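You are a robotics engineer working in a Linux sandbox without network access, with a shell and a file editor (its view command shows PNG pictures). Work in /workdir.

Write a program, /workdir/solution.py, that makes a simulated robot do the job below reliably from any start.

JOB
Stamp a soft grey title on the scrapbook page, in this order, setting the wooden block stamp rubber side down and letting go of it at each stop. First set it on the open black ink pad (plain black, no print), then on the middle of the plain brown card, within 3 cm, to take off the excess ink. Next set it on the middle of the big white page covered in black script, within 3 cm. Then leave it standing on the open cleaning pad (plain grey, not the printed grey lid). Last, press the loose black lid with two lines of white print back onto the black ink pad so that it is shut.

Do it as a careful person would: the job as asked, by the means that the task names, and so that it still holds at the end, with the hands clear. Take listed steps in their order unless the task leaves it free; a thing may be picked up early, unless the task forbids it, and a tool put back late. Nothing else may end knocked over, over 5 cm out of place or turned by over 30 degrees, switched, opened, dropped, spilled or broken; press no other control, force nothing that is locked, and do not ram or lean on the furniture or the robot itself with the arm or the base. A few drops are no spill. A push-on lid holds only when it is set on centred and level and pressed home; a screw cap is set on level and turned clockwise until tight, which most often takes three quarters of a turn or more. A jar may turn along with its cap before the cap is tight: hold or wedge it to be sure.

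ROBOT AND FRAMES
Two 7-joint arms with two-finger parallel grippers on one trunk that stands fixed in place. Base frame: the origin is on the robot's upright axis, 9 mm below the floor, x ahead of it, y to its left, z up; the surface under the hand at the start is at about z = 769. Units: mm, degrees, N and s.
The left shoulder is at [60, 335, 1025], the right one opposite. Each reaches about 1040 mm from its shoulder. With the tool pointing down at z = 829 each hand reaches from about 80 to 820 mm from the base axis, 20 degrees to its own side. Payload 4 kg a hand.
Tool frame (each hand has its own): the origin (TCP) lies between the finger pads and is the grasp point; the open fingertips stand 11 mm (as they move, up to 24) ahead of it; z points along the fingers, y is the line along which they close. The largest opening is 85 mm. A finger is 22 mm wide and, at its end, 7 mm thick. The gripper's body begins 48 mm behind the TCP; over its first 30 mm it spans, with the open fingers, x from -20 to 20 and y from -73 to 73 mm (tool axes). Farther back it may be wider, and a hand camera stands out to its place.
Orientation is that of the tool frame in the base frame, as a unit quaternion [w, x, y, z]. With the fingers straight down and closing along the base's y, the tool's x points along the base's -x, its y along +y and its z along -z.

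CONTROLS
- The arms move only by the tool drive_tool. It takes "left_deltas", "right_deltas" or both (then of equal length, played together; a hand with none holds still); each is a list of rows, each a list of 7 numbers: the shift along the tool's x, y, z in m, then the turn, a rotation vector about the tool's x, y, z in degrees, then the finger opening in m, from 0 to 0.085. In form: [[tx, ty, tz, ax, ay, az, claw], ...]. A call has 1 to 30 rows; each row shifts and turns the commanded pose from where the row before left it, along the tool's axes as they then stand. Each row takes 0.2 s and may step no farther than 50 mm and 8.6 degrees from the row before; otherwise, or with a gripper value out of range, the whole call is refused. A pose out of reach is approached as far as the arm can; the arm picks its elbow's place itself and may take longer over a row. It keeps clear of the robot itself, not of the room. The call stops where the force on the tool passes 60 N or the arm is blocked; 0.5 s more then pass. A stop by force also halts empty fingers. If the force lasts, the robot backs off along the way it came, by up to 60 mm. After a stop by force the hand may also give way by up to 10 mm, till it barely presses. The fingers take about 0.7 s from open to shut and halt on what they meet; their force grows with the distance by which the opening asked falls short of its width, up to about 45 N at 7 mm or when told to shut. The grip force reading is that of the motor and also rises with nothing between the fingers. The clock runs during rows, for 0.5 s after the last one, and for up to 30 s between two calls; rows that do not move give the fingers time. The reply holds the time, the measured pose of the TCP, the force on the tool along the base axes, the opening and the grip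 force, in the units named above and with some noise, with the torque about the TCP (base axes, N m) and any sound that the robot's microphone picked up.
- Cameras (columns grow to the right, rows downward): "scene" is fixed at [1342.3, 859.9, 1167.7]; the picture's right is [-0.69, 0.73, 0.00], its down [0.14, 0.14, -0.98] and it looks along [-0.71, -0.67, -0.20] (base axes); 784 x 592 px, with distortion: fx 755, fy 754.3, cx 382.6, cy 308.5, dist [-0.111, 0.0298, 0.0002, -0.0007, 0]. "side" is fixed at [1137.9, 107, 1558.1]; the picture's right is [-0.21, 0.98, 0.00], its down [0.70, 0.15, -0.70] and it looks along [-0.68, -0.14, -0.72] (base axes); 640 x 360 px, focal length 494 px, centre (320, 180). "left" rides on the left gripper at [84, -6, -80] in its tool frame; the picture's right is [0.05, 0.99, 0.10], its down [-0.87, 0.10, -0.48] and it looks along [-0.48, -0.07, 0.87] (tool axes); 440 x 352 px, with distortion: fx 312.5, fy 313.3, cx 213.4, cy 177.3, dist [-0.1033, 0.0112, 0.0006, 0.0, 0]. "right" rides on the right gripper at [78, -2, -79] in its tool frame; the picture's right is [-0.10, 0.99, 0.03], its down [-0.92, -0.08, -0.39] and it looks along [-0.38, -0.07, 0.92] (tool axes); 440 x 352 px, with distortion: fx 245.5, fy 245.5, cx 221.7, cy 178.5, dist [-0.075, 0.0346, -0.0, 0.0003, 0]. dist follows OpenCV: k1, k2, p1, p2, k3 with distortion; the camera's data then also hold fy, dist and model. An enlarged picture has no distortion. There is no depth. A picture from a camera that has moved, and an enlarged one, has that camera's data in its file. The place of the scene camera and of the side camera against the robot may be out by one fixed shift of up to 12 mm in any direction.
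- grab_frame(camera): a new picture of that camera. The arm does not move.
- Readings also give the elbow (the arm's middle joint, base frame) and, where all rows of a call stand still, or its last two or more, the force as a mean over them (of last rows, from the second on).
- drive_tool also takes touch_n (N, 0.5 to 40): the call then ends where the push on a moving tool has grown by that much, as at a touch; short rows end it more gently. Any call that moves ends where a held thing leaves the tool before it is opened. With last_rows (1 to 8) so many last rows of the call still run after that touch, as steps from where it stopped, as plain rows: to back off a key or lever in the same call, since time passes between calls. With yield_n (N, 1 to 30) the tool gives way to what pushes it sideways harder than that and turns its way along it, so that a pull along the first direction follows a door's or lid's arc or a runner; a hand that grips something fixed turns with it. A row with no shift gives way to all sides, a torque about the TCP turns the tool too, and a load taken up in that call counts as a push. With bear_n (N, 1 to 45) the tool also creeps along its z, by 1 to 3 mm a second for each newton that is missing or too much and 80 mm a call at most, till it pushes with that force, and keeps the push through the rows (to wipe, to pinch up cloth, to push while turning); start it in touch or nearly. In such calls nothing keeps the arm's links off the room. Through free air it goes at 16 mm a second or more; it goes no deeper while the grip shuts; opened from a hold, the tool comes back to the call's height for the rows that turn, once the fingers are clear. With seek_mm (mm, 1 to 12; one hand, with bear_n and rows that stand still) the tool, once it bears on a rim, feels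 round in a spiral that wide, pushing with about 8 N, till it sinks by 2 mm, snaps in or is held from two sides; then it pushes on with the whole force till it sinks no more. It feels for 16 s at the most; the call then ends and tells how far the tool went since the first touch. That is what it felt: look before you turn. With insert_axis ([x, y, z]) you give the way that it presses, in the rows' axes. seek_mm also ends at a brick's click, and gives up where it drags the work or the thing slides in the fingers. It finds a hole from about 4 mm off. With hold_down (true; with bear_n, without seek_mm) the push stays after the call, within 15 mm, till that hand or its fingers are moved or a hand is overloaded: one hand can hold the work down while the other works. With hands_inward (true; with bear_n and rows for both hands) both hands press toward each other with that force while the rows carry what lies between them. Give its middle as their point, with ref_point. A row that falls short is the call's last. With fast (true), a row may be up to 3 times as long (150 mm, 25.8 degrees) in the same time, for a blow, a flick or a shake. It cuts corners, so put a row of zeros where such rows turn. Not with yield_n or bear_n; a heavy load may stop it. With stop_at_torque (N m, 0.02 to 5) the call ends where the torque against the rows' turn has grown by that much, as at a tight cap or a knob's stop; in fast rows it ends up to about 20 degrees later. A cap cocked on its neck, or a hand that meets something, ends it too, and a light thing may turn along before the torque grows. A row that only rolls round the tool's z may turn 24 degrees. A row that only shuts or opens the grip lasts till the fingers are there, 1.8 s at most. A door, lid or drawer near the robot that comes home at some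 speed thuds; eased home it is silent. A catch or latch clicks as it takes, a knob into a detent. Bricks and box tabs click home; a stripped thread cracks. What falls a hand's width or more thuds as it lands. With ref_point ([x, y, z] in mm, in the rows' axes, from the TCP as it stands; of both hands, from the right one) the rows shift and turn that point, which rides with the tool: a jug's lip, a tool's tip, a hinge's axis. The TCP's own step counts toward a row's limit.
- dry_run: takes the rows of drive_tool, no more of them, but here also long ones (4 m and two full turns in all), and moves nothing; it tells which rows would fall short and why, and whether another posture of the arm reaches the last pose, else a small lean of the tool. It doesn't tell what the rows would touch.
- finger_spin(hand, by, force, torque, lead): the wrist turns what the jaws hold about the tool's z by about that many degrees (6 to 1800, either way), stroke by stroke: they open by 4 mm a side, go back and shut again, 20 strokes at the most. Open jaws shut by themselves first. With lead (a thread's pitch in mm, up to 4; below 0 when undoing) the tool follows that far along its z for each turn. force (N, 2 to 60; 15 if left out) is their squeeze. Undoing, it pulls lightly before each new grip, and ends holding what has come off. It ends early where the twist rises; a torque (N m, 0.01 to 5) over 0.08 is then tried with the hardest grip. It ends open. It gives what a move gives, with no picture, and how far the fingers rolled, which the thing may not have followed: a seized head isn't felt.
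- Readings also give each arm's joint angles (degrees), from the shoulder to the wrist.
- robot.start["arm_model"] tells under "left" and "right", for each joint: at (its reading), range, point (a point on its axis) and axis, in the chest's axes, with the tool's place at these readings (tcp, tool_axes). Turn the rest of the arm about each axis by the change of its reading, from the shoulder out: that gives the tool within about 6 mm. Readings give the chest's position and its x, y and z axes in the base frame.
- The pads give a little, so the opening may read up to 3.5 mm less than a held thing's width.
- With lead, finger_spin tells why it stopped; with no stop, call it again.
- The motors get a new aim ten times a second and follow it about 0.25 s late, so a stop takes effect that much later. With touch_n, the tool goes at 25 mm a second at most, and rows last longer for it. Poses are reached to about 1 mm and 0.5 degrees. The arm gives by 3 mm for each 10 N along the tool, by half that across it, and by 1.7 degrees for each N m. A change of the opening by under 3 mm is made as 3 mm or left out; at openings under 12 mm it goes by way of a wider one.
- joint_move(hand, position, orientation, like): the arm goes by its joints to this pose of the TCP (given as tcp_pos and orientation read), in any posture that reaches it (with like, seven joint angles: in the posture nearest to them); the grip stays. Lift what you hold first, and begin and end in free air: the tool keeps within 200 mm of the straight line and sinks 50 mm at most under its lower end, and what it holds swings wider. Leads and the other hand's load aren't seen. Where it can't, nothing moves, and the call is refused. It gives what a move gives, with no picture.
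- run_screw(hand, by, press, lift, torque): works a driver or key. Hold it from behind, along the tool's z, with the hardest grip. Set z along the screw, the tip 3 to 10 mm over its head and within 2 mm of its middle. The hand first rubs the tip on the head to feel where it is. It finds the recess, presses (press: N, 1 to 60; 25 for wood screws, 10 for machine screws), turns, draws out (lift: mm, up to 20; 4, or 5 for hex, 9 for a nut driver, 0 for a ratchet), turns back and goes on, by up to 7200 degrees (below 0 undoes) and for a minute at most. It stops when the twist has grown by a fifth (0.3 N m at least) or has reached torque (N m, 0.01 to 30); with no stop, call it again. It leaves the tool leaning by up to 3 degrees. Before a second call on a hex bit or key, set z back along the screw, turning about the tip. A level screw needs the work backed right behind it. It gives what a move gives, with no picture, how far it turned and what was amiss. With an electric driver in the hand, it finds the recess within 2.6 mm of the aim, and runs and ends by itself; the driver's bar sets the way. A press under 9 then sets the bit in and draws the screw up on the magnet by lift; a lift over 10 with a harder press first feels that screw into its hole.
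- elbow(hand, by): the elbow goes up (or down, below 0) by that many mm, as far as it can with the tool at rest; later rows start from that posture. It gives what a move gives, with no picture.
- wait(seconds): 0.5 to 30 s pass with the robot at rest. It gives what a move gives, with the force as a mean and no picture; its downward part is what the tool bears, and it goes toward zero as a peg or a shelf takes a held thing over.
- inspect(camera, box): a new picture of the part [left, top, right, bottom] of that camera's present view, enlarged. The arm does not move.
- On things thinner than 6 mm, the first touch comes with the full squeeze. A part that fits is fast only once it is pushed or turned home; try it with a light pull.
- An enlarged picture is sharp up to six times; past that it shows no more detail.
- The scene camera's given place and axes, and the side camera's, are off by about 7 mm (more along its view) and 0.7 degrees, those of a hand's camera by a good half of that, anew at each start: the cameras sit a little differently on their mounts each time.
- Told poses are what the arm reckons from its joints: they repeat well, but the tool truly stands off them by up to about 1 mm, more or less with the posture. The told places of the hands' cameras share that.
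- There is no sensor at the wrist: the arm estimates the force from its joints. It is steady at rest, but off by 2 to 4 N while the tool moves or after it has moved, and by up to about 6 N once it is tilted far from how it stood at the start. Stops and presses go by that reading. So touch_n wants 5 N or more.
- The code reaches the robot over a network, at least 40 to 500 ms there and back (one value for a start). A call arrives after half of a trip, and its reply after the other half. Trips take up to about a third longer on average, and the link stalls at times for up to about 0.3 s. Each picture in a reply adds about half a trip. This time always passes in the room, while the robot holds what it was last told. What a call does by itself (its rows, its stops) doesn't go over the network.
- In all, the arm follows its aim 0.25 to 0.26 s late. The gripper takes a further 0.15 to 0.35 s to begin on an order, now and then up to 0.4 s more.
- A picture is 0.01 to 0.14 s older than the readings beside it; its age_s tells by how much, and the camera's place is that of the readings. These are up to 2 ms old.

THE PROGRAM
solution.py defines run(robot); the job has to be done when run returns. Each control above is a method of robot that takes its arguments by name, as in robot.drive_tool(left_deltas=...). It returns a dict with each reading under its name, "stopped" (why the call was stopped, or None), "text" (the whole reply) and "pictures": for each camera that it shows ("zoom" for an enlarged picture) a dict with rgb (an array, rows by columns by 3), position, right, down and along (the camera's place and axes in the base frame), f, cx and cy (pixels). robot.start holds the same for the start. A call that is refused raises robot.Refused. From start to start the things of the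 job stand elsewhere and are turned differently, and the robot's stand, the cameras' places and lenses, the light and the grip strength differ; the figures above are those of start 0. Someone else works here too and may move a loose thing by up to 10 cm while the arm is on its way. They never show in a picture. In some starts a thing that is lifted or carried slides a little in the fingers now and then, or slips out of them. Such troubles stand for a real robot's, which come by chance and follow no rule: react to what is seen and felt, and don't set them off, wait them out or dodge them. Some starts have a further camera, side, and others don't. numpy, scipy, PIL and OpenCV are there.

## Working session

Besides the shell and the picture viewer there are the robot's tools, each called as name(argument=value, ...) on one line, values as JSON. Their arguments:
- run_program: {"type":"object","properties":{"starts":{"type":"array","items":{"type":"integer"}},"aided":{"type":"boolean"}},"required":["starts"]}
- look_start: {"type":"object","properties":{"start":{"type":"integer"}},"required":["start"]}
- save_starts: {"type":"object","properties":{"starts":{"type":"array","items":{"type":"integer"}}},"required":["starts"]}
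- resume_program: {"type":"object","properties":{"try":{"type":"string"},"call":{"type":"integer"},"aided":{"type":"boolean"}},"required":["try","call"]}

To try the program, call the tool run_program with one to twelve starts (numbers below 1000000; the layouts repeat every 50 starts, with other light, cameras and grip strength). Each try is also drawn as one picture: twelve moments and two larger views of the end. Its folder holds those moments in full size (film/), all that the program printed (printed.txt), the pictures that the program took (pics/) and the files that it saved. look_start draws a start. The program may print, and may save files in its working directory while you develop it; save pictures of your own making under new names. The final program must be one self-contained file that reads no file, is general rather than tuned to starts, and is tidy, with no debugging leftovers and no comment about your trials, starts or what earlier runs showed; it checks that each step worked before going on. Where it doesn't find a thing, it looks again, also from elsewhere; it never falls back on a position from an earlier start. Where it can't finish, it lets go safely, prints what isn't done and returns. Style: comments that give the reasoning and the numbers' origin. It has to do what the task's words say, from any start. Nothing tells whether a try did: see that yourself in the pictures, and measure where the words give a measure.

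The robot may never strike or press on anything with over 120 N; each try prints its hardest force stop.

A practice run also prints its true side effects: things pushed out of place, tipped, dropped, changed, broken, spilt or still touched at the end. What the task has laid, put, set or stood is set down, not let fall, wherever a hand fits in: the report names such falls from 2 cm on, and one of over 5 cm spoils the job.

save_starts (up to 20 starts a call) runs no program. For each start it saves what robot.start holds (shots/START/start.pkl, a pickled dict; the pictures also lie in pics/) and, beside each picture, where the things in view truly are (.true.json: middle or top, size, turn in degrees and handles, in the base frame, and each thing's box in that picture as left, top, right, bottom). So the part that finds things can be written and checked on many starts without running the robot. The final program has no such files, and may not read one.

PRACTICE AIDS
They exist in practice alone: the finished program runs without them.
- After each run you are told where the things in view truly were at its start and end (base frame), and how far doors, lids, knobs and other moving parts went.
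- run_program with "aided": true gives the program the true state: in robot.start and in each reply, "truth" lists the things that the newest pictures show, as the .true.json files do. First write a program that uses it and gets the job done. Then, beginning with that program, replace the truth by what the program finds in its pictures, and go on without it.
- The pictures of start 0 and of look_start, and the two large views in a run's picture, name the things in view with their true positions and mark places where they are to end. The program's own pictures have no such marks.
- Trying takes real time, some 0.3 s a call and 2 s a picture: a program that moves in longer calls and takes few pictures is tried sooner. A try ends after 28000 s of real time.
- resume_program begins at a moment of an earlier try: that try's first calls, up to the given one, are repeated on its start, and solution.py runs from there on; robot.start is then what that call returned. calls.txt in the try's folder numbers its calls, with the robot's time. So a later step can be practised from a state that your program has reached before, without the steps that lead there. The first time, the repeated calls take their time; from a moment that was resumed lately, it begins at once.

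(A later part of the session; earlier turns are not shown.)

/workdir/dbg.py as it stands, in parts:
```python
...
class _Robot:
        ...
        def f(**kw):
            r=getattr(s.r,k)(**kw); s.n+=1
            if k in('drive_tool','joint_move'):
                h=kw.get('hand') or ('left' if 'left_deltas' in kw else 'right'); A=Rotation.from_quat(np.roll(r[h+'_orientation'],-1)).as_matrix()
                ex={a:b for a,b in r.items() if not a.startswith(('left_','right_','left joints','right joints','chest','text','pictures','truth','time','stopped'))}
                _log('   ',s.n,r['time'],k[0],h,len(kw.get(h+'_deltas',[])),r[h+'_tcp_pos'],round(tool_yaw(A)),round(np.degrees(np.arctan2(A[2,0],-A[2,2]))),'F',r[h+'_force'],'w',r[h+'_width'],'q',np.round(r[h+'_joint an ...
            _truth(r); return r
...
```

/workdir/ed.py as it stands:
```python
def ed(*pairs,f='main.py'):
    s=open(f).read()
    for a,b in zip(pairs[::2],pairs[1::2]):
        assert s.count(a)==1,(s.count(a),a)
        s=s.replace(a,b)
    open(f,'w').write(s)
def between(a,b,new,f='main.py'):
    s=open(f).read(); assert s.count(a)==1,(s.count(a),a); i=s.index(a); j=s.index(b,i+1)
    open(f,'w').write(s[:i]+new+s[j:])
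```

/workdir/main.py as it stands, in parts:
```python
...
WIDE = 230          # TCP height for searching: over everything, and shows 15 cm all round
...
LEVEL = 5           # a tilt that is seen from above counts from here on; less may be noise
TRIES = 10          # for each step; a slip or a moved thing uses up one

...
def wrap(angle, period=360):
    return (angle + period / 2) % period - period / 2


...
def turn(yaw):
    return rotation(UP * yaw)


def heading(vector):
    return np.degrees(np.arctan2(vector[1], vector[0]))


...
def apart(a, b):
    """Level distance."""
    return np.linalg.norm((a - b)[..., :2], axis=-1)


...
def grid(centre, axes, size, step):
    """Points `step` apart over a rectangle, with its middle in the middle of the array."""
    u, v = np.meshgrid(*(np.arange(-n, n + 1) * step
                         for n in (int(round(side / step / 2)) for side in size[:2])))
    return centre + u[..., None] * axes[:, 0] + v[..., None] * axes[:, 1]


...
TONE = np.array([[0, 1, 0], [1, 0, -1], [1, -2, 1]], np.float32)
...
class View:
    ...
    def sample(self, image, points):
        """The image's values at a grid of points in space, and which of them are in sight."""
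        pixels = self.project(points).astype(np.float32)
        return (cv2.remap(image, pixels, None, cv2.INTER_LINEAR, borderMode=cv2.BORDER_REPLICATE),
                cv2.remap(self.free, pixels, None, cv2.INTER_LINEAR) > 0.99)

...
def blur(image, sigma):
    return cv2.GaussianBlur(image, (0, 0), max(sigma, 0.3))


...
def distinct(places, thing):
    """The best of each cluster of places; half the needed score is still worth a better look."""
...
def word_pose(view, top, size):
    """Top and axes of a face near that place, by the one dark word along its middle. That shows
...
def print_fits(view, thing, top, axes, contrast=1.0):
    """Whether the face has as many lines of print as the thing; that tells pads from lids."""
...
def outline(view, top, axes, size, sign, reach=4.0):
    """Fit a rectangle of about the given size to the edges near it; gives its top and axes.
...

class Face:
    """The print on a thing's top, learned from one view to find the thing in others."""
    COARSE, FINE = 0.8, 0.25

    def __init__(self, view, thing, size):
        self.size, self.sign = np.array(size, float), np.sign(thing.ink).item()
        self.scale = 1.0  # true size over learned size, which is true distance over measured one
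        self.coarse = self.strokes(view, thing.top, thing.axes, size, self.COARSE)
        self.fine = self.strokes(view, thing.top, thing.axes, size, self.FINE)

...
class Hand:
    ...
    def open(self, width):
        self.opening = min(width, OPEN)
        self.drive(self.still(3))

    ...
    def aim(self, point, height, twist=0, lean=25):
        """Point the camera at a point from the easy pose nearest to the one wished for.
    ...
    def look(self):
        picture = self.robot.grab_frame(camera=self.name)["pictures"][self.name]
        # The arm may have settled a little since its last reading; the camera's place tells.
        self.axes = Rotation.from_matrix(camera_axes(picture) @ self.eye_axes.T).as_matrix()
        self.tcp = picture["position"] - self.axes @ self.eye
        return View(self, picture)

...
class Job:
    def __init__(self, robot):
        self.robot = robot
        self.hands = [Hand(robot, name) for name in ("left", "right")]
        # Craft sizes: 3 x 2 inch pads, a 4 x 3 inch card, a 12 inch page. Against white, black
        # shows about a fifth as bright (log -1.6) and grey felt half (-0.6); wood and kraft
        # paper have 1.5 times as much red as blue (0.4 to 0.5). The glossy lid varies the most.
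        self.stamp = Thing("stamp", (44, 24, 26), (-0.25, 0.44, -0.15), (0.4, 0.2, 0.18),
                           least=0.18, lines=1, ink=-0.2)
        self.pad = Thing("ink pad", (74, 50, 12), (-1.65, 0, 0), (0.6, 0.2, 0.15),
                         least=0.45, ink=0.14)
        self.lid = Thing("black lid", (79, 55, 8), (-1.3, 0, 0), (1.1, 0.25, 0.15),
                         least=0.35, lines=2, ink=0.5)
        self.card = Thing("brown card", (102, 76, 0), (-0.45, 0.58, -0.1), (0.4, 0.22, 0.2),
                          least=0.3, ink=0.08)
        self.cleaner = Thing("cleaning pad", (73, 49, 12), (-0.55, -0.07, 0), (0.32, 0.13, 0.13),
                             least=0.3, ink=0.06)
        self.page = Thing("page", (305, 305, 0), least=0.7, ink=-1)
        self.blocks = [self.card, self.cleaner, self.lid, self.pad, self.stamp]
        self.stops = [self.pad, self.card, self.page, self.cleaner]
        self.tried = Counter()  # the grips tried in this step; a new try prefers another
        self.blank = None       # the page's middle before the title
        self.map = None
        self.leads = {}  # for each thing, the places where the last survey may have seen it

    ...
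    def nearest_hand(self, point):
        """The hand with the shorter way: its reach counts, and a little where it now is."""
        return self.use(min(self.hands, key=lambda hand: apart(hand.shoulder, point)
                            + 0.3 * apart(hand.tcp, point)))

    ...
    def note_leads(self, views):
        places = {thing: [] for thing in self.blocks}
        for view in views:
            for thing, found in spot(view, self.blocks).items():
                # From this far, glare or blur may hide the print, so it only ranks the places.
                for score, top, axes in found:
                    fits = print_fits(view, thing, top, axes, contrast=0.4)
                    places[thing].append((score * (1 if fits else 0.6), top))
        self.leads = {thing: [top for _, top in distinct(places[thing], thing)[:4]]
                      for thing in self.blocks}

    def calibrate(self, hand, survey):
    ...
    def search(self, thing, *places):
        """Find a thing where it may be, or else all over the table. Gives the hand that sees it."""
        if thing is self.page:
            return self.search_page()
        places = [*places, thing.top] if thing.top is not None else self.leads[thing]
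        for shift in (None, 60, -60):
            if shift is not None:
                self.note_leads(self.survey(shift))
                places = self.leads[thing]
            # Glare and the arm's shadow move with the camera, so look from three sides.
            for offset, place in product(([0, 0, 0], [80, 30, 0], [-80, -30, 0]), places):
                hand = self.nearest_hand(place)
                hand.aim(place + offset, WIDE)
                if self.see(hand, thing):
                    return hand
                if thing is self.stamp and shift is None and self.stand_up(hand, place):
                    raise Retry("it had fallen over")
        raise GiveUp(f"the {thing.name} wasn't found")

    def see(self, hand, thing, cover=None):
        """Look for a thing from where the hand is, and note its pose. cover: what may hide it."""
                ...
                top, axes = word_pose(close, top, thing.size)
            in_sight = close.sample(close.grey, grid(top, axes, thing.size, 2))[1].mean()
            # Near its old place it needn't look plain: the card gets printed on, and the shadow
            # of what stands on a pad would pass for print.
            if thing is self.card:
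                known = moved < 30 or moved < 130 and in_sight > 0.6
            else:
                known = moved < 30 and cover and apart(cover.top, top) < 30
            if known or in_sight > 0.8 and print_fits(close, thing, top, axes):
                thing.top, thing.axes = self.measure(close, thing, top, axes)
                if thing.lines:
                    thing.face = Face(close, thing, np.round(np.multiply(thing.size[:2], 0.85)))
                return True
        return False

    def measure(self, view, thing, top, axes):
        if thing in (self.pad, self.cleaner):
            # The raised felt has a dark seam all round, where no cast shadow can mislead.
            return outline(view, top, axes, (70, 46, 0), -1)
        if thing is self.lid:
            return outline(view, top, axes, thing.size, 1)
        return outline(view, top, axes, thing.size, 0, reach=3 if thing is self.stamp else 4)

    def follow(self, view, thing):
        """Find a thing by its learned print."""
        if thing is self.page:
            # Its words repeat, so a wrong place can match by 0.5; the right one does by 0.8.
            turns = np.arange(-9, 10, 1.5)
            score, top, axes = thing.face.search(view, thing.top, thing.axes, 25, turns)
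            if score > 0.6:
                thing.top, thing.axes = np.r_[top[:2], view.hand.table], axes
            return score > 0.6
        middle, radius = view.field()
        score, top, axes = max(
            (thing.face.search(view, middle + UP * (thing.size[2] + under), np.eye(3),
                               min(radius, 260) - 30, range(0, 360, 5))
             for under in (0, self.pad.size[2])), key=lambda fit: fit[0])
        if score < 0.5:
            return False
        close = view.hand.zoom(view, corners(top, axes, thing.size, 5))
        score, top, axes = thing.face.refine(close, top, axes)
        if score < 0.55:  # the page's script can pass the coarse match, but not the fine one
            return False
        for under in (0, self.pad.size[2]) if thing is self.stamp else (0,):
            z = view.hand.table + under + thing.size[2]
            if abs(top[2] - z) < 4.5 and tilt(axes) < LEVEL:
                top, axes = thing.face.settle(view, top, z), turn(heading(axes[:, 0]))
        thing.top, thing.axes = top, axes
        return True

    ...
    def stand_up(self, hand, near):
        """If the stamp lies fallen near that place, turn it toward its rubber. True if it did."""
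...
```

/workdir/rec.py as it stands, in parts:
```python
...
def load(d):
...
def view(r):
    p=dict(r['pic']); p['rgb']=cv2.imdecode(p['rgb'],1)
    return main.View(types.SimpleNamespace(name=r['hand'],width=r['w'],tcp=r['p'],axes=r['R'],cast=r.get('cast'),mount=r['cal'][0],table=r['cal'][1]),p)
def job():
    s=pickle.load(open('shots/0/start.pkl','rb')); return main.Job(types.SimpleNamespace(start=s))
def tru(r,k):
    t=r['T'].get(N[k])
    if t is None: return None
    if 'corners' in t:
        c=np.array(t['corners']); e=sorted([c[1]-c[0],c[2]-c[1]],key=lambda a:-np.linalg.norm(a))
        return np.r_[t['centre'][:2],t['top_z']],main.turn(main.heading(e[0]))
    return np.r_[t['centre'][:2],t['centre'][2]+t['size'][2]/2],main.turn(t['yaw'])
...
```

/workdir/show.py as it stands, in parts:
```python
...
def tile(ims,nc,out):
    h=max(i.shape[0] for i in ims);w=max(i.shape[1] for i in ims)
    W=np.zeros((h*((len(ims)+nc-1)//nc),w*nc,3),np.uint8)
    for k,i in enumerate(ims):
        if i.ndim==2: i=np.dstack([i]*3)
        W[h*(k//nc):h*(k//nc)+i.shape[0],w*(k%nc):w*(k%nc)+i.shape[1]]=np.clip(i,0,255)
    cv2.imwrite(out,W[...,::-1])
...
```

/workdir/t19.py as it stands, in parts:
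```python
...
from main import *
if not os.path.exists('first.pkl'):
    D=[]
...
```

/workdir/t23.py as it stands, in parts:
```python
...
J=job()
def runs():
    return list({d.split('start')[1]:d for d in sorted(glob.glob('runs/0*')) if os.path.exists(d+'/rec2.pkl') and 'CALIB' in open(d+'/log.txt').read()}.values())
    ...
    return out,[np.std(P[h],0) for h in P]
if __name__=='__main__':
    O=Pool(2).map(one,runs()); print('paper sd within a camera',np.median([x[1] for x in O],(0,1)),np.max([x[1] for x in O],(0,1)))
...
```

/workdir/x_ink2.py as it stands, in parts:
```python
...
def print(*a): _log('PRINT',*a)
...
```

run_program(starts=[126,9,164], aided=true)

```text
start 126: the program ran to its end; ended at 224 s after 278 calls; force stops 0; side effects: none; picture: runs/032_start126/film.png
truly, at the start (base frame, mm): road trip stamp middle [648.0, -17.0, 781.0], turned 117.0 degrees; black ink pad middle [647.0, 63.0, 774.0], turned 34.0 degrees; kraft card middle [556.0, -427.0, 768.0], its own corners [[502.0, -394.0, 768.0], [509.0, -469.0, 768.0], [610.0, -460.0, 768.0], [603.0, -384.0, 768.0]], 100% lying open; script scrapbook page middle [616.0, -205.0, 768.0], its own corners [[456.0, -61.0, 768.0], [471.0, -365.0, 768.0], [776.0, -350.0, 768.0], [760.0, -45.0, 768.0]], 100% lying open; stamp cleaning pad middle [993.0, -278.0, 774.0], turned 117.0 degrees; glue stick cap middle [464.0, 384.0, 848.0], turned -43.0 degrees; mint card middle [469.0, 190.0, 768.0], its own corners [[414.0, 223.0, 768.0], [422.0, 147.0, 768.0], [523.0, 157.0, 768.0], [515.0, 233.0, 768.0]], 100% lying open; glue stick middle [464.0, 384.0, 808.0], turned -43.0 degrees; ink dauber middle [411.0, 353.0, 796.0], turned -87.0 degrees; paper burnisher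 middle [462.0, 94.0, 771.0], turned 10.0 degrees; pink dotted paper middle [630.0, 216.0, 769.0], its own corners [[544.0, 280.0, 769.0], [566.0, 130.0, 769.0], [717.0, 152.0, 769.0], [694.0, 303.0, 769.0]], 100% lying open; green sprig paper middle [636.0, 225.0, 769.0], its own corners [[555.0, 296.0, 769.0], [565.0, 144.0, 768.0], [717.0, 153.0, 769.0], [707.0, 306.0, 769.0]], 100% lying open; yellow check paper middle [642.0, 233.0, 768.0], its own corners [[567.0, 311.0, 768.0], [564.0, 159.0, 768.0], [716.0, 155.0, 768.0], [720.0, 307.0, 768.0]], 100% lying open; embossing crank middle [699.0, 411.0, 891.0], turned to 0.0 degrees (shut 0.0, open 1440.0); blank gift tag middle [736.0, 367.0, 768.0], its own corners [[763.0, 391.0, 768.0], [695.0, 388.0, 768.0], [697.0, 343.0, 768.0], [765.0, 346.0, 768.0]], 100% lying open; embossing folder's lid middle [595.0, 519.0, 806.0], turned to -0.0 degrees (shut 0.0, open 110.0)
truly, at the end (base frame, mm): road trip stamp middle [648.0, -17.0, 781.0], turned 117.0 degrees; black ink pad middle [647.0, 63.0, 774.0], turned 34.0 degrees; kraft card middle [556.0, -427.0, 768.0], its own corners [[502.0, -394.0, 768.0], [509.0, -469.0, 768.0], [610.0, -460.0, 768.0], [603.0, -384.0, 768.0]], 100% lying open; script scrapbook page middle [616.0, -205.0, 768.0], its own corners [[456.0, -61.0, 768.0], [471.0, -365.0, 768.0], [776.0, -350.0, 768.0], [760.0, -45.0, 768.0]], 100% lying open; stamp cleaning pad middle [993.0, -278.0, 774.0], turned 117.0 degrees; button box lid middle [861.0, -648.0, 842.0], turned -90.0 degrees; button box middle [861.0, -648.0, 807.0], turned -90.0 degrees; tan paper scrap middle [758.0, -665.0, 771.0], its own corners [[747.0, -639.0, 773.0], [745.0, -689.0, 773.0], [770.0, -690.0, 769.0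], [772.0, -640.0, 769.0]], 100% lying open; small white tag middle [761.0, -605.0, 771.0], its own corners [[750.0, -591.0, 773.0], [747.0, -616.0, 774.0], [771.0, -619.0, 769.0], [775.0, -594.0, 769.0]], 100% lying open; yellow patterned paper middle [737.0, -699.0, 775.0], its own corners [[683.0, -666.0, 782.0], [691.0, -742.0, 781.0], [791.0, -731.0, 768.0], [783.0, -656.0, 769.0]], 100% lying open; swatch paper strip middle [709.0, -652.0, 778.0], its own corners [[634.0, -668.0, 782.0], [638.0, -681.0, 782.0], [783.0, -636.0, 769.0], [779.0, -623.0, 770.0]], 100% lying open; cream paper label middle [697.0, -626.0, 780.0], its own corners [[686.0, -610.0, 781.0], [686.0, -641.0, 781.0], [708.0, -641.0, 779.0], [708.0, -610.0, 779.0]], 100% lying open; paper ticket middle [695.0, -597.0, 781.0], its own corners [[674.0, -590.0, 782.0], [674.0, -605.0, 782.0], [716.0, -605.0, 779.0], [716.0, -589.0, 779.0]], 100% lying open; red patterned paper middle [680.0, -666.0, 779.0], its own corners [[603.0, -591.0, 781.0], [604.0, -743.0, 781.0], [756.0, -742.0, 772.0], [755.0, -589.0, 773.0]], 100% lying open; coffee mug middle [716.0, -503.0, 814.0], turned -91.0 degrees; glue stick cap middle [464.0, 384.0, 848.0], turned -43.0 degrees
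truly, parts that move: embossing crank turns from 0 (shut) to 1440 (open) degrees: 0 at the start, 0 to 0 on the way, 0 at the end; embossing folder's lid turns from 0 (shut) to 110 (open) degrees: -0 at the start, -0 to -0 on the way, -0 at the end; embossing folder slides from 0 (shut) to 200 (open) mm: 0 at the start, 0 to 0 on the way, 0 at the end; paper pad's cover turns from 0 (shut) to 180 (open) degrees: -0 at the start, -0 to -0 on the way, -0 at the end; punch lever turns from 0 (shut) to 12 (open) degrees: -0 at the start, -0 to -0 on the way, -0 at the end; album cover turns from 0 (shut) to 180 (open) degrees: -0 at the start, -0 to -0 on the way, -0 at the end

start 9: the program ran to its end; ended at 232 s after 250 calls; force stops 0; side effects: none; picture: runs/032_start9/film.png
truly, at the start (base frame, mm): road trip stamp middle [470.0, 5.0, 776.0], turned 42.0 degrees; black ink pad middle [654.0, -4.0, 769.0], turned 45.0 degrees; kraft card middle [536.0, -440.0, 763.0], its own corners [[483.0, -404.0, 763.0], [487.0, -481.0, 763.0], [588.0, -476.0, 763.0], [585.0, -400.0, 763.0]], 100% lying open; script scrapbook page middle [606.0, -222.0, 763.0], its own corners [[453.0, -70.0, 763.0], [454.0, -375.0, 763.0], [759.0, -374.0, 763.0], [758.0, -69.0, 763.0]], 100% lying open; stamp cleaning pad middle [755.0, -252.0, 769.0], turned 71.0 degrees; paper burnisher middle [500.0, 73.0, 766.0], turned 8.0 degrees; mint card middle [478.0, 180.0, 763.0], its own corners [[426.0, 216.0, 763.0], [429.0, 140.0, 763.0], [531.0, 145.0, 763.0], [527.0, 221.0, 763.0]], 100% lying open; glue stick cap middle [560.0, 341.0, 843.0], turned -74.0 degrees; ink dauber middle [429.0, 345.0, 791.0], turned -90.0 degrees; glue stick middle [560.0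, 341.0, 803.0], turned -74.0 degrees; pink dotted paper middle [641.0, 199.0, 764.0], its own corners [[558.0, 267.0, 764.0], [573.0, 115.0, 764.0], [725.0, 130.0, 764.0], [710.0, 282.0, 764.0]], 100% lying open; green sprig paper middle [647.0, 207.0, 764.0], its own corners [[570.0, 282.0, 764.0], [572.0, 129.0, 764.0], [725.0, 131.0, 764.0], [723.0, 284.0, 764.0]], 100% lying open; yellow check paper middle [653.0, 214.0, 763.0], its own corners [[583.0, 296.0, 763.0], [572.0, 144.0, 763.0], [724.0, 133.0, 763.0], [735.0, 285.0, 763.0]], 100% lying open; embossing crank middle [669.0, 389.0, 886.0], turned to 0.0 degrees (shut 0.0, open 1440.0); black ink pad lid middle [768.0, 19.0, 767.0], turned -90.0 degrees; coffee mug middle [691.0, -524.0, 810.0], turned -94.0 degrees
truly, at the end (base frame, mm): road trip stamp middle [470.0, 5.0, 776.0], turned 42.0 degrees; black ink pad middle [654.0, -4.0, 769.0], turned 45.0 degrees; kraft card middle [536.0, -440.0, 763.0], its own corners [[483.0, -404.0, 763.0], [487.0, -481.0, 763.0], [588.0, -476.0, 763.0], [585.0, -400.0, 763.0]], 100% lying open; script scrapbook page middle [606.0, -222.0, 763.0], its own corners [[453.0, -70.0, 763.0], [454.0, -375.0, 763.0], [759.0, -374.0, 763.0], [758.0, -69.0, 763.0]], 100% lying open; stamp cleaning pad middle [755.0, -252.0, 769.0], turned 71.0 degrees; button box lid middle [829.0, -671.0, 837.0], turned -101.0 degrees; small white tag middle [729.0, -628.0, 766.0], its own corners [[718.0, -614.0, 768.0], [716.0, -639.0, 767.0], [740.0, -641.0, 763.0], [742.0, -616.0, 764.0]], 100% lying open; tan paper scrap middle [726.0, -688.0, 765.0], its own corners [[716.0, -662.0, 767.0], [711.0, -712.0, 767.0], [736.0, -714.0, 763.0], [740.0, -664.0, 763.0]], 100% lying open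; coffee mug middle [691.0, -524.0, 810.0], turned -94.0 degrees; swatch paper strip middle [677.0, -673.0, 772.0], its own corners [[602.0, -686.0, 776.0], [605.0, -699.0, 776.0], [752.0, -660.0, 763.0], [748.0, -647.0, 764.0]], 100% lying open; yellow patterned paper middle [703.0, -721.0, 769.0], its own corners [[650.0, -686.0, 776.0], [654.0, -762.0, 774.0], [755.0, -756.0, 763.0], [751.0, -680.0, 763.0]], 100% lying open; cream paper label middle [667.0, -646.0, 774.0], its own corners [[657.0, -630.0, 775.0], [655.0, -661.0, 775.0], [677.0, -662.0, 773.0], [678.0, -631.0, 773.0]], 100% lying open; embossing folder's lid middle [563.0, 494.0, 801.0], turned to -0.0 degrees (shut 0.0, open 110.0); embossing folder middle [567.0, 495.0, 796.0], slid to 0.0 (shut 0.0, open 200.0); red patterned paper middle [647.0, -686.0, 773.0], its own corners [[575.0, -606.0, 776.0], [568.0, -759.0, 775.0], [720.0, -765.0, 765.0], [726.0, -613.0, 767.0]], 100% lying open; embossing crank middle [669.0, 389.0, 886.0], turned to 0.0 degrees (shut 0.0, open 1440.0)
truly, parts that move: embossing crank turns from 0 (shut) to 1440 (open) degrees: 0 at the start, 0 to 0 on the way, 0 at the end; embossing folder's lid turns from 0 (shut) to 110 (open) degrees: -0 at the start, -0 to -0 on the way, -0 at the end; embossing folder slides from 0 (shut) to 200 (open) mm: 0 at the start, 0 to 0 on the way, 0 at the end; paper pad's cover turns from 0 (shut) to 180 (open) degrees: -0 at the start, -0 to -0 on the way, -0 at the end; punch lever turns from 0 (shut) to 12 (open) degrees: -0 at the start, -0 to -0 on the way, -0 at the end; album cover turns from 0 (shut) to 180 (open) degrees: -0 at the start, -0 to -0 on the way, -0 at the end

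start 164: the program ran to its end; ended at 242 s after 208 calls; force stops 0; side effects: none; picture: runs/032_start164/film.png
truly, at the start (base frame, mm): road trip stamp middle [917.0, -16.0, 782.0], turned 71.0 degrees; black ink pad middle [778.0, 40.0, 775.0], turned -149.0 degrees; kraft card middle [929.0, 458.0, 769.0], its own corners [[979.0, 419.0, 769.0], [981.0, 495.0, 769.0], [879.0, 498.0, 769.0], [878.0, 421.0, 769.0]], 100% lying open; script scrapbook page middle [844.0, 246.0, 769.0], its own corners [[986.0, 83.0, 769.0], [1006.0, 387.0, 769.0], [702.0, 408.0, 769.0], [682.0, 104.0, 769.0]], 100% lying open; stamp cleaning pad middle [417.0, 96.0, 775.0], turned -51.0 degrees; punch lever middle [493.0, -316.0, 806.0], turned to -0.0 degrees (shut 0.0, open 12.0); tag punch middle [498.0, -322.0, 784.0], turned 39.0 degrees; paper pad's cover middle [590.0, -154.0, 775.0], turned to -0.0 degrees (shut 0.0, open 180.0); teal dotted pad sheet middle [589.0, -154.0, 773.0], its own corners [[659.0, -235.0, 773.0], [670.0, -83.0, 773.0], [520.0, -72.0, 773.0], [509.0, -224.0, 774.0]], 100% lying open; paper pad middle [588.0, -153.0, 772.0], turned 86.0 degrees; brown sprig pad sheet middle [589.0, -154.0, 772.0], its own corners [[659.0, -235.0, 772.0], [670.0, -83.0, 772.0], [520.0, -72.0, 772.0], [509.0, -224.0, 772.0]], 100% lying open; stamp cleaning pad lid middle [479.0, 218.0, 773.0], turned 37.0 degrees; stylus middle [488.0, 341.0, 773.0], turned 51.0 degrees; teal ink pad lid middle [559.0, 119.0, 780.0], turned 86.0 degrees; blank gift tag middle [658.0, -309.0, 769.0], its own corners [[628.0, -329.0, 769.0], [696.0, -334.0, 769.0], [699.0, -289.0, 769.0], [631.0, -284.0, 769.0]], 100% lying open; teal ink pad middle [559.0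, 119.0, 775.0], turned 86.0 degrees
truly, at the end (base frame, mm): road trip stamp middle [917.0, -16.0, 782.0], turned 71.0 degrees; black ink pad middle [778.0, 40.0, 775.0], turned -149.0 degrees; kraft card middle [929.0, 458.0, 769.0], its own corners [[979.0, 419.0, 769.0], [981.0, 495.0, 769.0], [879.0, 498.0, 769.0], [878.0, 421.0, 769.0]], 100% lying open; script scrapbook page middle [844.0, 246.0, 769.0], its own corners [[986.0, 83.0, 769.0], [1006.0, 387.0, 769.0], [702.0, 408.0, 769.0], [682.0, 104.0, 769.0]], 100% lying open; stamp cleaning pad middle [417.0, 96.0, 775.0], turned -51.0 degrees; embossing folder's lid middle [850.0, -487.0, 807.0], turned to -0.0 degrees (shut 0.0, open 110.0); embossing folder middle [847.0, -487.0, 802.0], slid to 0.0 (shut 0.0, open 200.0); embossing machine middle [746.0, -468.0, 826.0], turned 79.0 degrees; embossing crank middle [766.0, -364.0, 892.0], turned to 0.0 degrees (shut 0.0, open 1440.0); eraser middle [620.0, 519.0, 775.0], turned 93.0 degrees; button box lid middle [656.0, 708.0, 843.0], turned 93.0 degrees; pencil middle [563.0, 381.0, 772.0], turned 81.0 degrees; glue stick cap middle [848.0, -331.0, 849.0], turned 46.0 degrees; stylus middle [488.0, 341.0, 773.0], turned 51.0 degrees; button box middle [656.0, 708.0, 808.0], turned 93.0 degrees; journaling pen middle [622.0, 357.0, 773.0], turned 93.0 degrees
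truly, parts that move: punch lever turns from 0 (shut) to 12 (open) degrees: -0 at the start, -0 to -0 on the way, -0 at the end; paper pad's cover turns from 0 (shut) to 180 (open) degrees: -0 at the start, -0 to -0 on the way, -0 at the end; embossing crank turns from 0 (shut) to 1440 (open) degrees: 0 at the start, 0 to 0 on the way, 0 at the end; embossing folder's lid turns from 0 (shut) to 110 (open) degrees: -0 at the start, -0 to -0 on the way, -0 at the end; embossing folder slides from 0 (shut) to 200 (open) mm: 0 at the start, 0 to 0 on the way, 0 at the end; album cover turns from 0 (shut) to 180 (open) degrees: -0 at the start, -0 to -0 on the way, -0 at the end
```

```bash
cd /workdir && cat > t26.py <<'EOF'
from t23 import *
def feats(v,top,axes,size):
    im,seen=v.sample(np.log(v.rgb/v.hand.cast),grid(top,axes,np.subtract(size,3),0.5))
    im=blur(np.float32(im),1); med=np.median(im,(0,1)); dev=abs(im-med).max(2); dark=(med-im).mean(2)
    n=len(im); margin=np.r_[dev[:7].ravel(),dev[-7:].ravel()]
    return [np.mean(dark[n//2-7:n//2+8]>0.3),np.percentile(margin,80),*(med@TONE.T)[1:]]
def cands():
  for d in sorted(glob.glob('runs/032*')):
    R=load(d[5:]); T=R[-1]['T']
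    for name,sc,top,ax,z,w in pickle.load(open(d+'/cand.pkl','rb')):
        th=[t for t in J.blocks if t.name==name][0]
        yield d.split('start')[1],th,sc,top,ax,view(R[z]),z,apart(top,tru({'T':T},name)[0])<25
if __name__=='__main__':
  from collections import Counter
  n=Counter(); F={0:[],1:[]}; ims=[]
  for d,th,sc,top,ax,v,z,true in cands():
        if th is J.stamp: top,ax=word_pose(v,top,th.size)
        ok=v.sample(v.grey,grid(top,ax,th.size,2))[1].mean()>0.8 and print_fits(v,th,top,ax)
        n[th.name,bool(true),bool(ok)]+=1
        if ok and th is J.stamp: F[int(true)].append([sc]+feats(v,top,ax,th.size))
        if ok and not true and th is not J.stamp: ims.append(lab(cv2.resize(v.rgb-8,None,fx=.5,fy=.5),f'{d} {th.name} {sc:.2f}'))
  print(sorted(n.items()))
  for r in pickle.load(open('first.pkl','rb')):
    if r['k']==0:
        r['cast']=np.exp([0.05,0,-0.05]); v=view(r); t,A=tru(r,'stamp'); F[1].append([0.4]+feats(v,*word_pose(v,t,(44,24,26)),(44,24,26)))
  print(np.percentile(F[1],[0,5,50,95,100],axis=0)); f=np.array(F[0]); print(f[np.argsort(f[:,2])][:12])
  tile(ims,6,'o.png')
EOF
python3 t26.py
```

```text
[(('black lid', False, False), 123), (('black lid', False, True), 9), (('black lid', True, False), 6), (('black lid', True, True), 9), (('brown card', False, False), 6), (('brown card', False, True), 21), (('brown card', True, False), 2), (('brown card', True, True), 8), (('cleaning pad', False, False), 28), (('cleaning pad', False, True), 1), (('cleaning pad', True, True), 12), (('ink pad', False, False), 12), (('ink pad', False, True), 7), (('ink pad', True, False), 1), (('ink pad', True, True), 12), (('stamp', False, False), 98), (('stamp', False, True), 55), (('stamp', True, False), 3), (('stamp', True, True), 9)]
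[[ 0.14  0.41  0.03  0.27 -0.34]
 [ 0.38  0.43  0.03  0.32 -0.25]
 [ 0.4   0.47  0.04  0.44 -0.12]
 [ 0.4   0.5   0.08  0.55 -0.02]
 [ 0.52  0.51  0.94  0.77  0.01]]
[[ 0.12  0.54  0.1   0.26  0.02]
 [ 0.13  0.12  0.11  0.4  -0.  ]
 [ 0.25  0.31  0.11  0.77 -0.11]
 [ 0.1   0.52  0.12  0.05  0.09]
 [ 0.13  0.32  0.16  0.37 -0.03]
 [ 0.13  0.22  0.17  0.42 -0.03]
 [ 0.22  0.29  0.21  0.33  0.02]
 [ 0.12  0.03  0.22  0.13  0.02]
 [ 0.11  0.63  0.22  0.37  0.02]
 [ 0.19  0.23  0.23  0.14  0.07]
 [ 0.21  0.25  0.24  0.38  0.01]
 [ 0.2   0.21  0.25  0.32  0.01]]
```

View /workdir/o.png

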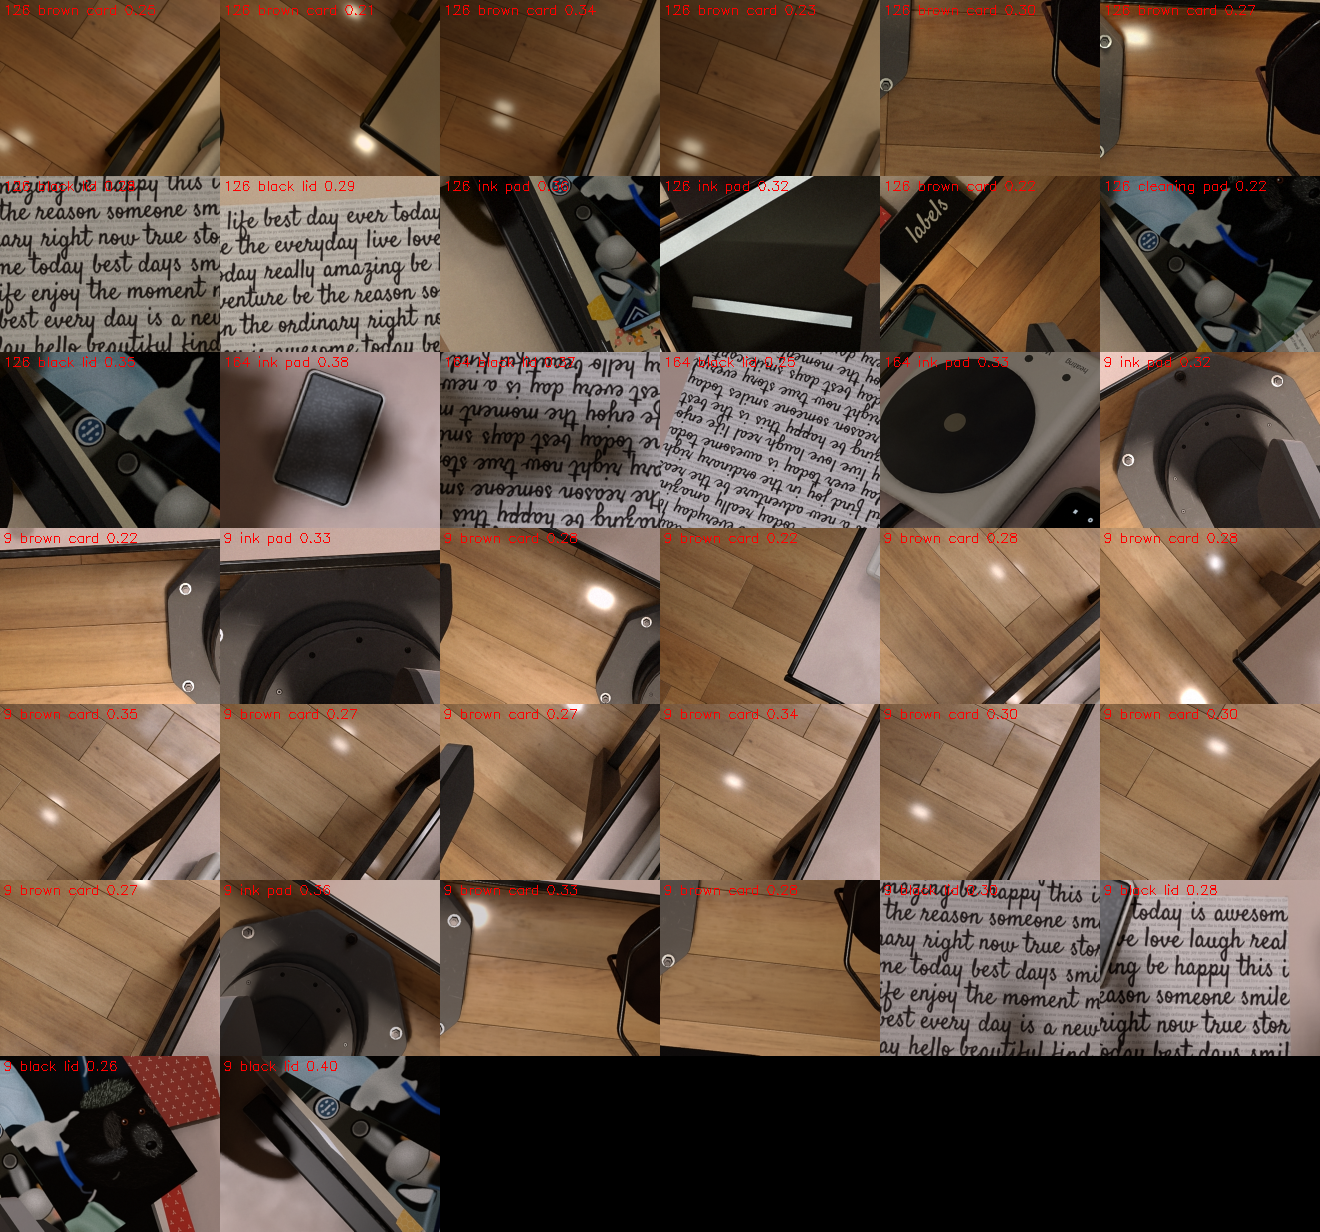

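```bash
cd /workdir && cat > t27.py <<'EOF'
from t26 import *
def framed(view, top, axes, size):
    image = blur(view.sample(np.log(view.rgb+12), grid(top, axes, np.add(size, 8), 0.5))[0], 1)
    E=[];Q=[]
    for k in range(4):
        side=np.rot90(image,k)[:17,16:-16]
        E.append(np.linalg.norm(np.median(side[3:14]-side[:11],1),axis=1).max())
        band=np.float32(side[13:].mean(0))
        Q.append(np.percentile(abs(band[4:]-band[:-4]).max(1),90))
    return np.sort(E)[0],np.sort(E)[1],np.mean(Q)
def entry(d,th,sc,top,ax,v,z,true):
    if th is J.stamp: top,ax=word_pose(v,top,th.size)
    if v.sample(v.grey,grid(top,ax,th.size,2))[1].mean()>0.8 and print_fits(v,th,top,ax):
        top,ax=J.measure(v,th,top,ax); v.free=v.free.astype(np.uint8); v.grey=None; v.picture=dict(v.picture,rgb=None); v.rgb=v.rgb.astype(np.uint16)
        return [(d,th.name,sc,top,ax,v,z,true)]
    return []
def first(d):
    R=load(d[5:]); o=[]
    for th in J.blocks:
        for r in R[:60]:
            if r['tag']=='see '+th.name and r['zoom'] and tru(r,th.name) and not r['holds']:
                e=entry(d.split('start')[1],th,1,*tru(r,th.name),view(r),r['i'],True); o+=e
                if e: break
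    return o
if __name__=='__main__':
  if not os.path.exists('fr.pkl'):
    D=sum([entry(*c) for c in cands()],[])+sum(Pool(2).map(first,[d for d in runs() if '032' not in d]),[]); pickle.dump(D,open('fr.pkl','wb'))
  D=pickle.load(open('fr.pkl','rb'))
  for e in D: e[5].rgb=np.float32(e[5].rgb); e[5].free=np.float32(e[5].free)
  for th in J.blocks:
    size=(70,46,0) if th in(J.pad,J.cleaner) else th.size
    for true in (1,0):
        X=[(framed(e[5],e[3],e[4],size),e[0],e[6]) for e in D if e[1]==th.name and e[7]==true]
        X.sort(key=lambda x:(x[0][0]/x[0][2])*(1 if true else -1))
        print(th.name,true,len(X),np.median([x[0] for x in X],0),' | '.join(f'{np.array(x[0])} {x[1]}#{x[2]}' for x in X[:4]))
EOF
time python3 t27.py
```

```text
brown card 1 49 [0.46 0.47 0.02] [0.5  0.52 0.04] 164#78 | [0.34 0.35 0.02] 19#27 | [0.3  0.31 0.02] 0#27 | [0.33 0.33 0.02] 12#27
brown card 0 21 [0.02 0.05 0.11] [0.11 0.3  0.12] 9#123 | [0.06 0.1  0.12] 126#92 | [0.02 0.02 0.05] 9#124 | [0.03 0.04 0.09] 9#61
cleaning pad 1 53 [1.48 1.78 0.04] [0.   1.78 0.03] 9#160 | [0.01 0.02 0.08] 9#30 | [1.32 1.51 0.09] 164#23 | [0.83 1.71 0.04] 9#144
cleaning pad 0 1 [0.05 0.11 0.48] [0.05 0.11 0.48] 126#200
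black lid 1 50 [0.75 1.51 0.03] [0.   0.33 0.02] 164#52 | [0.32 1.52 0.04] 33#33 | [0.51 1.22 0.04] 19#31 | [0.41 1.43 0.03] 32#31
black lid 0 9 [0.07 0.14 0.51] [0.12 0.14 0.53] 9#146 | [0.12 0.36 0.56] 126#159 | [0.09 0.18 0.46] 9#141 | [0.1  0.25 0.51] 126#146
ink pad 1 52 [1.22 1.43 0.04] [0.57 1.38 0.05] 14#33 | [0.64 0.88 0.05] 126#117 | [1.08 1.15 0.06] 114#33 | [0.9  1.09 0.05] 1#33
ink pad 0 7 [0.03 0.05 0.15] [1.3  1.49 0.09] 164#27 | [0.05 0.05 0.11] 9#48 | [0.06 0.09 0.15] 9#26 | [0.03 0.03 0.3 ] 126#169
stamp 1 49 [0.24 0.32 0.03] [0.01 0.01 0.35] 164#65 | [0.01 0.18 0.04] 126#25 | [0.3  0.32 0.1 ] 164#118 | [0.29 0.4  0.07] 114#35
stamp 0 55 [0.01 0.03 0.37] [0.03 0.03 0.04] 9#58 | [0.15 0.26 0.47] 9#155 | [0.07 0.19 0.3 ] 164#147 | [0.08 0.17 0.54] 126#170
real	1m21.658s
user	1m38.461s
sys	0m8.549s
```

```bash
cd /workdir && python3 - <<'EOF'
from ed import *
ed('''class Face:
''','''def framed(view, top, axes, size):
    """Whether that rectangle has four straight edges with a plain margin inside them. Floor
    boards, photos and paper scraps can have a thing's colour and print, but not that too."""
    image = blur(view.sample(np.log(view.rgb + 12), grid(top, axes, np.add(size, 8), 0.5))[0], 1)
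    edges, specks = [], []
    for k in range(4):
        side = np.rot90(image, k)[:17, 16:-16]  # from 4 mm outside the edge to 4 mm inside
        margin = side[13:].mean(0)
        edges.append(np.linalg.norm(np.median(side[3:14] - side[:11], 1), axis=1).max())
        specks.append(np.percentile(abs(margin[4:] - margin[:-4]).max(1), 90))
    return min(edges) > 1.7 * np.mean(specks)  # in clutter the two are alike at best


class Face:
''',
'''            self.leads = ''' if 0 else '''        self.leads = {thing: [top for _, top in distinct(places[thing], thing)[:4]]
                      for thing in self.blocks}
''','''        self.leads = {thing: distinct(places[thing], thing)[:8] for thing in self.blocks}
''',
'''# for each thing, the places where the last survey may have seen it''','''# for each thing, where the last survey may have seen it: (score, top)''',
'''        places = [*places, thing.top] if thing.top is not None else self.leads[thing]
''','''        known = thing.top is not None
        leads = [(1, place) for place in (*places, thing.top)] if known else self.leads[thing]
''',
'''                places = self.leads[thing]
            # Glare and the arm's shadow move with the camera, so look from three sides.
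            for offset, place in product(([0, 0, 0], [80, 30, 0], [-80, -30, 0]), places):
                hand = self.nearest_hand(place)
                hand.aim(place + offset, WIDE)
                if self.see(hand, thing):
                    return hand
                if thing is self.stamp and shift is None and self.stand_up(hand, place):
''','''                leads = self.leads[thing]
            # Glare and the arm's shadow move with the camera, so look from three sides. A good
            # lead gets its second look before a poor one gets its first.
            looks = [(score * odds, place, turn(shift or 0) @ [80, 30, 0] * side)
                     for score, place in leads for odds, side in ((1, 0), (0.7, 1), (0.5, -1))]
            for _, place, offset in sorted(looks, key=lambda look: -look[0]):
                hand = self.nearest_hand(place)
                hand.aim(place + offset, WIDE)
                if self.see(hand, thing):
                    return hand
                # A stamp that was never seen standing is taken for fallen only as a last resort.
                if (thing is self.stamp and shift == (None if known else -60)
                        and self.stand_up(hand, place)):
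''',
'least=0.18','least=0.14','least=0.35, lines=2','least=0.3, lines=2','least=0.3, ink=0.08','least=0.24, ink=0.08','least=0.3, ink=0.06','least=0.26, ink=0.06')
between('''            if known or in_sight > 0.8 and print_fits(''','''    def follow(''','''            if not (known or in_sight > 0.8 and print_fits(close, thing, top, axes)):
                continue
            # The raised felt has a dark seam all round, where no cast shadow can mislead.
            size, sign = ((FELT, -1) if thing in (self.pad, self.cleaner)
                          else (thing.size, 1 if thing is self.lid else 0))
            top, axes = outline(close, top, axes, size, sign)
            if moved < 30 or framed(close, top, axes, size):
                thing.top, thing.axes = top, axes
                if thing.lines:
                    thing.face = Face(close, thing, np.round(np.multiply(thing.size[:2], 0.85)))
                return True
        return False

''')
ed('''TRIES = 10 ''','''FELT = (70, 46, 0)  # the top of an open pad, inside its 3 x 2 inch case
TRIES = 10 ''')
EOF
cp main.py main_v8.py
cat > t28.py <<'EOF'
from t23 import *
# replay see() on the recorded first looks (the zoom is the recorded one)
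def one(d):
    R=load(d[5:]); o=[]
    for name in [t.name for t in J.blocks]:
        ids=[r['i'] for r in R[:70] if r['tag']=='see '+name and not r['zoom'] and r['known'][name][0] is None]
        res=[]
        for i in ids:
            j=job(); th=[t for t in j.blocks if t.name==name][0]; Z=[]
            for r in R[i+1:]:
                if not r['zoom']: break
                Z.append(view(r))
            def zoom(v,pts):
                c=[z for z in Z if z.sample(z.grey,grid(pts.mean(0),np.eye(3),(20,20),2))[1].all()]
                return c[0] if c else v
            h=types.SimpleNamespace(look=lambda:view(R[i]),zoom=zoom); ok=j.see(h,th); t=tru(R[i],name)
            res.append((round(float(apart(th.top,t[0])),1),round(float(wrap(th.yaw-heading(t[1][:,0]),180)),1)) if ok else i)
        if res and (len(res)>1 or type(res[0]) is int or res[0][0]>3.2 or abs(res[0][1])>1.5): o.append((d[5:],name,res))
    return o
if __name__=='__main__':
    for o in sum(Pool(2).map(one,runs()+['runs/029_start29','runs/031_start126','runs/020_start9']),[]): print(o)
EOF
time python3 t28.py
```

```text
('022_start14', 'stamp', [34, 37, (1.3, -0.3)])
('016_start33', 'black lid', [30, (0.3, 0.3), 34, 36, 38, 40, 42, 43, 44, 53, (0.5, 0.3), 57, 59, 61, 63, 65, 66, 68])
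('019_start8', 'black lid', [30, (0.8, -0.6)])
('031_start126', 'stamp', [34, 37, 41])
real	0m52.251s
user	1m32.701s
sys	0m5.192s
```

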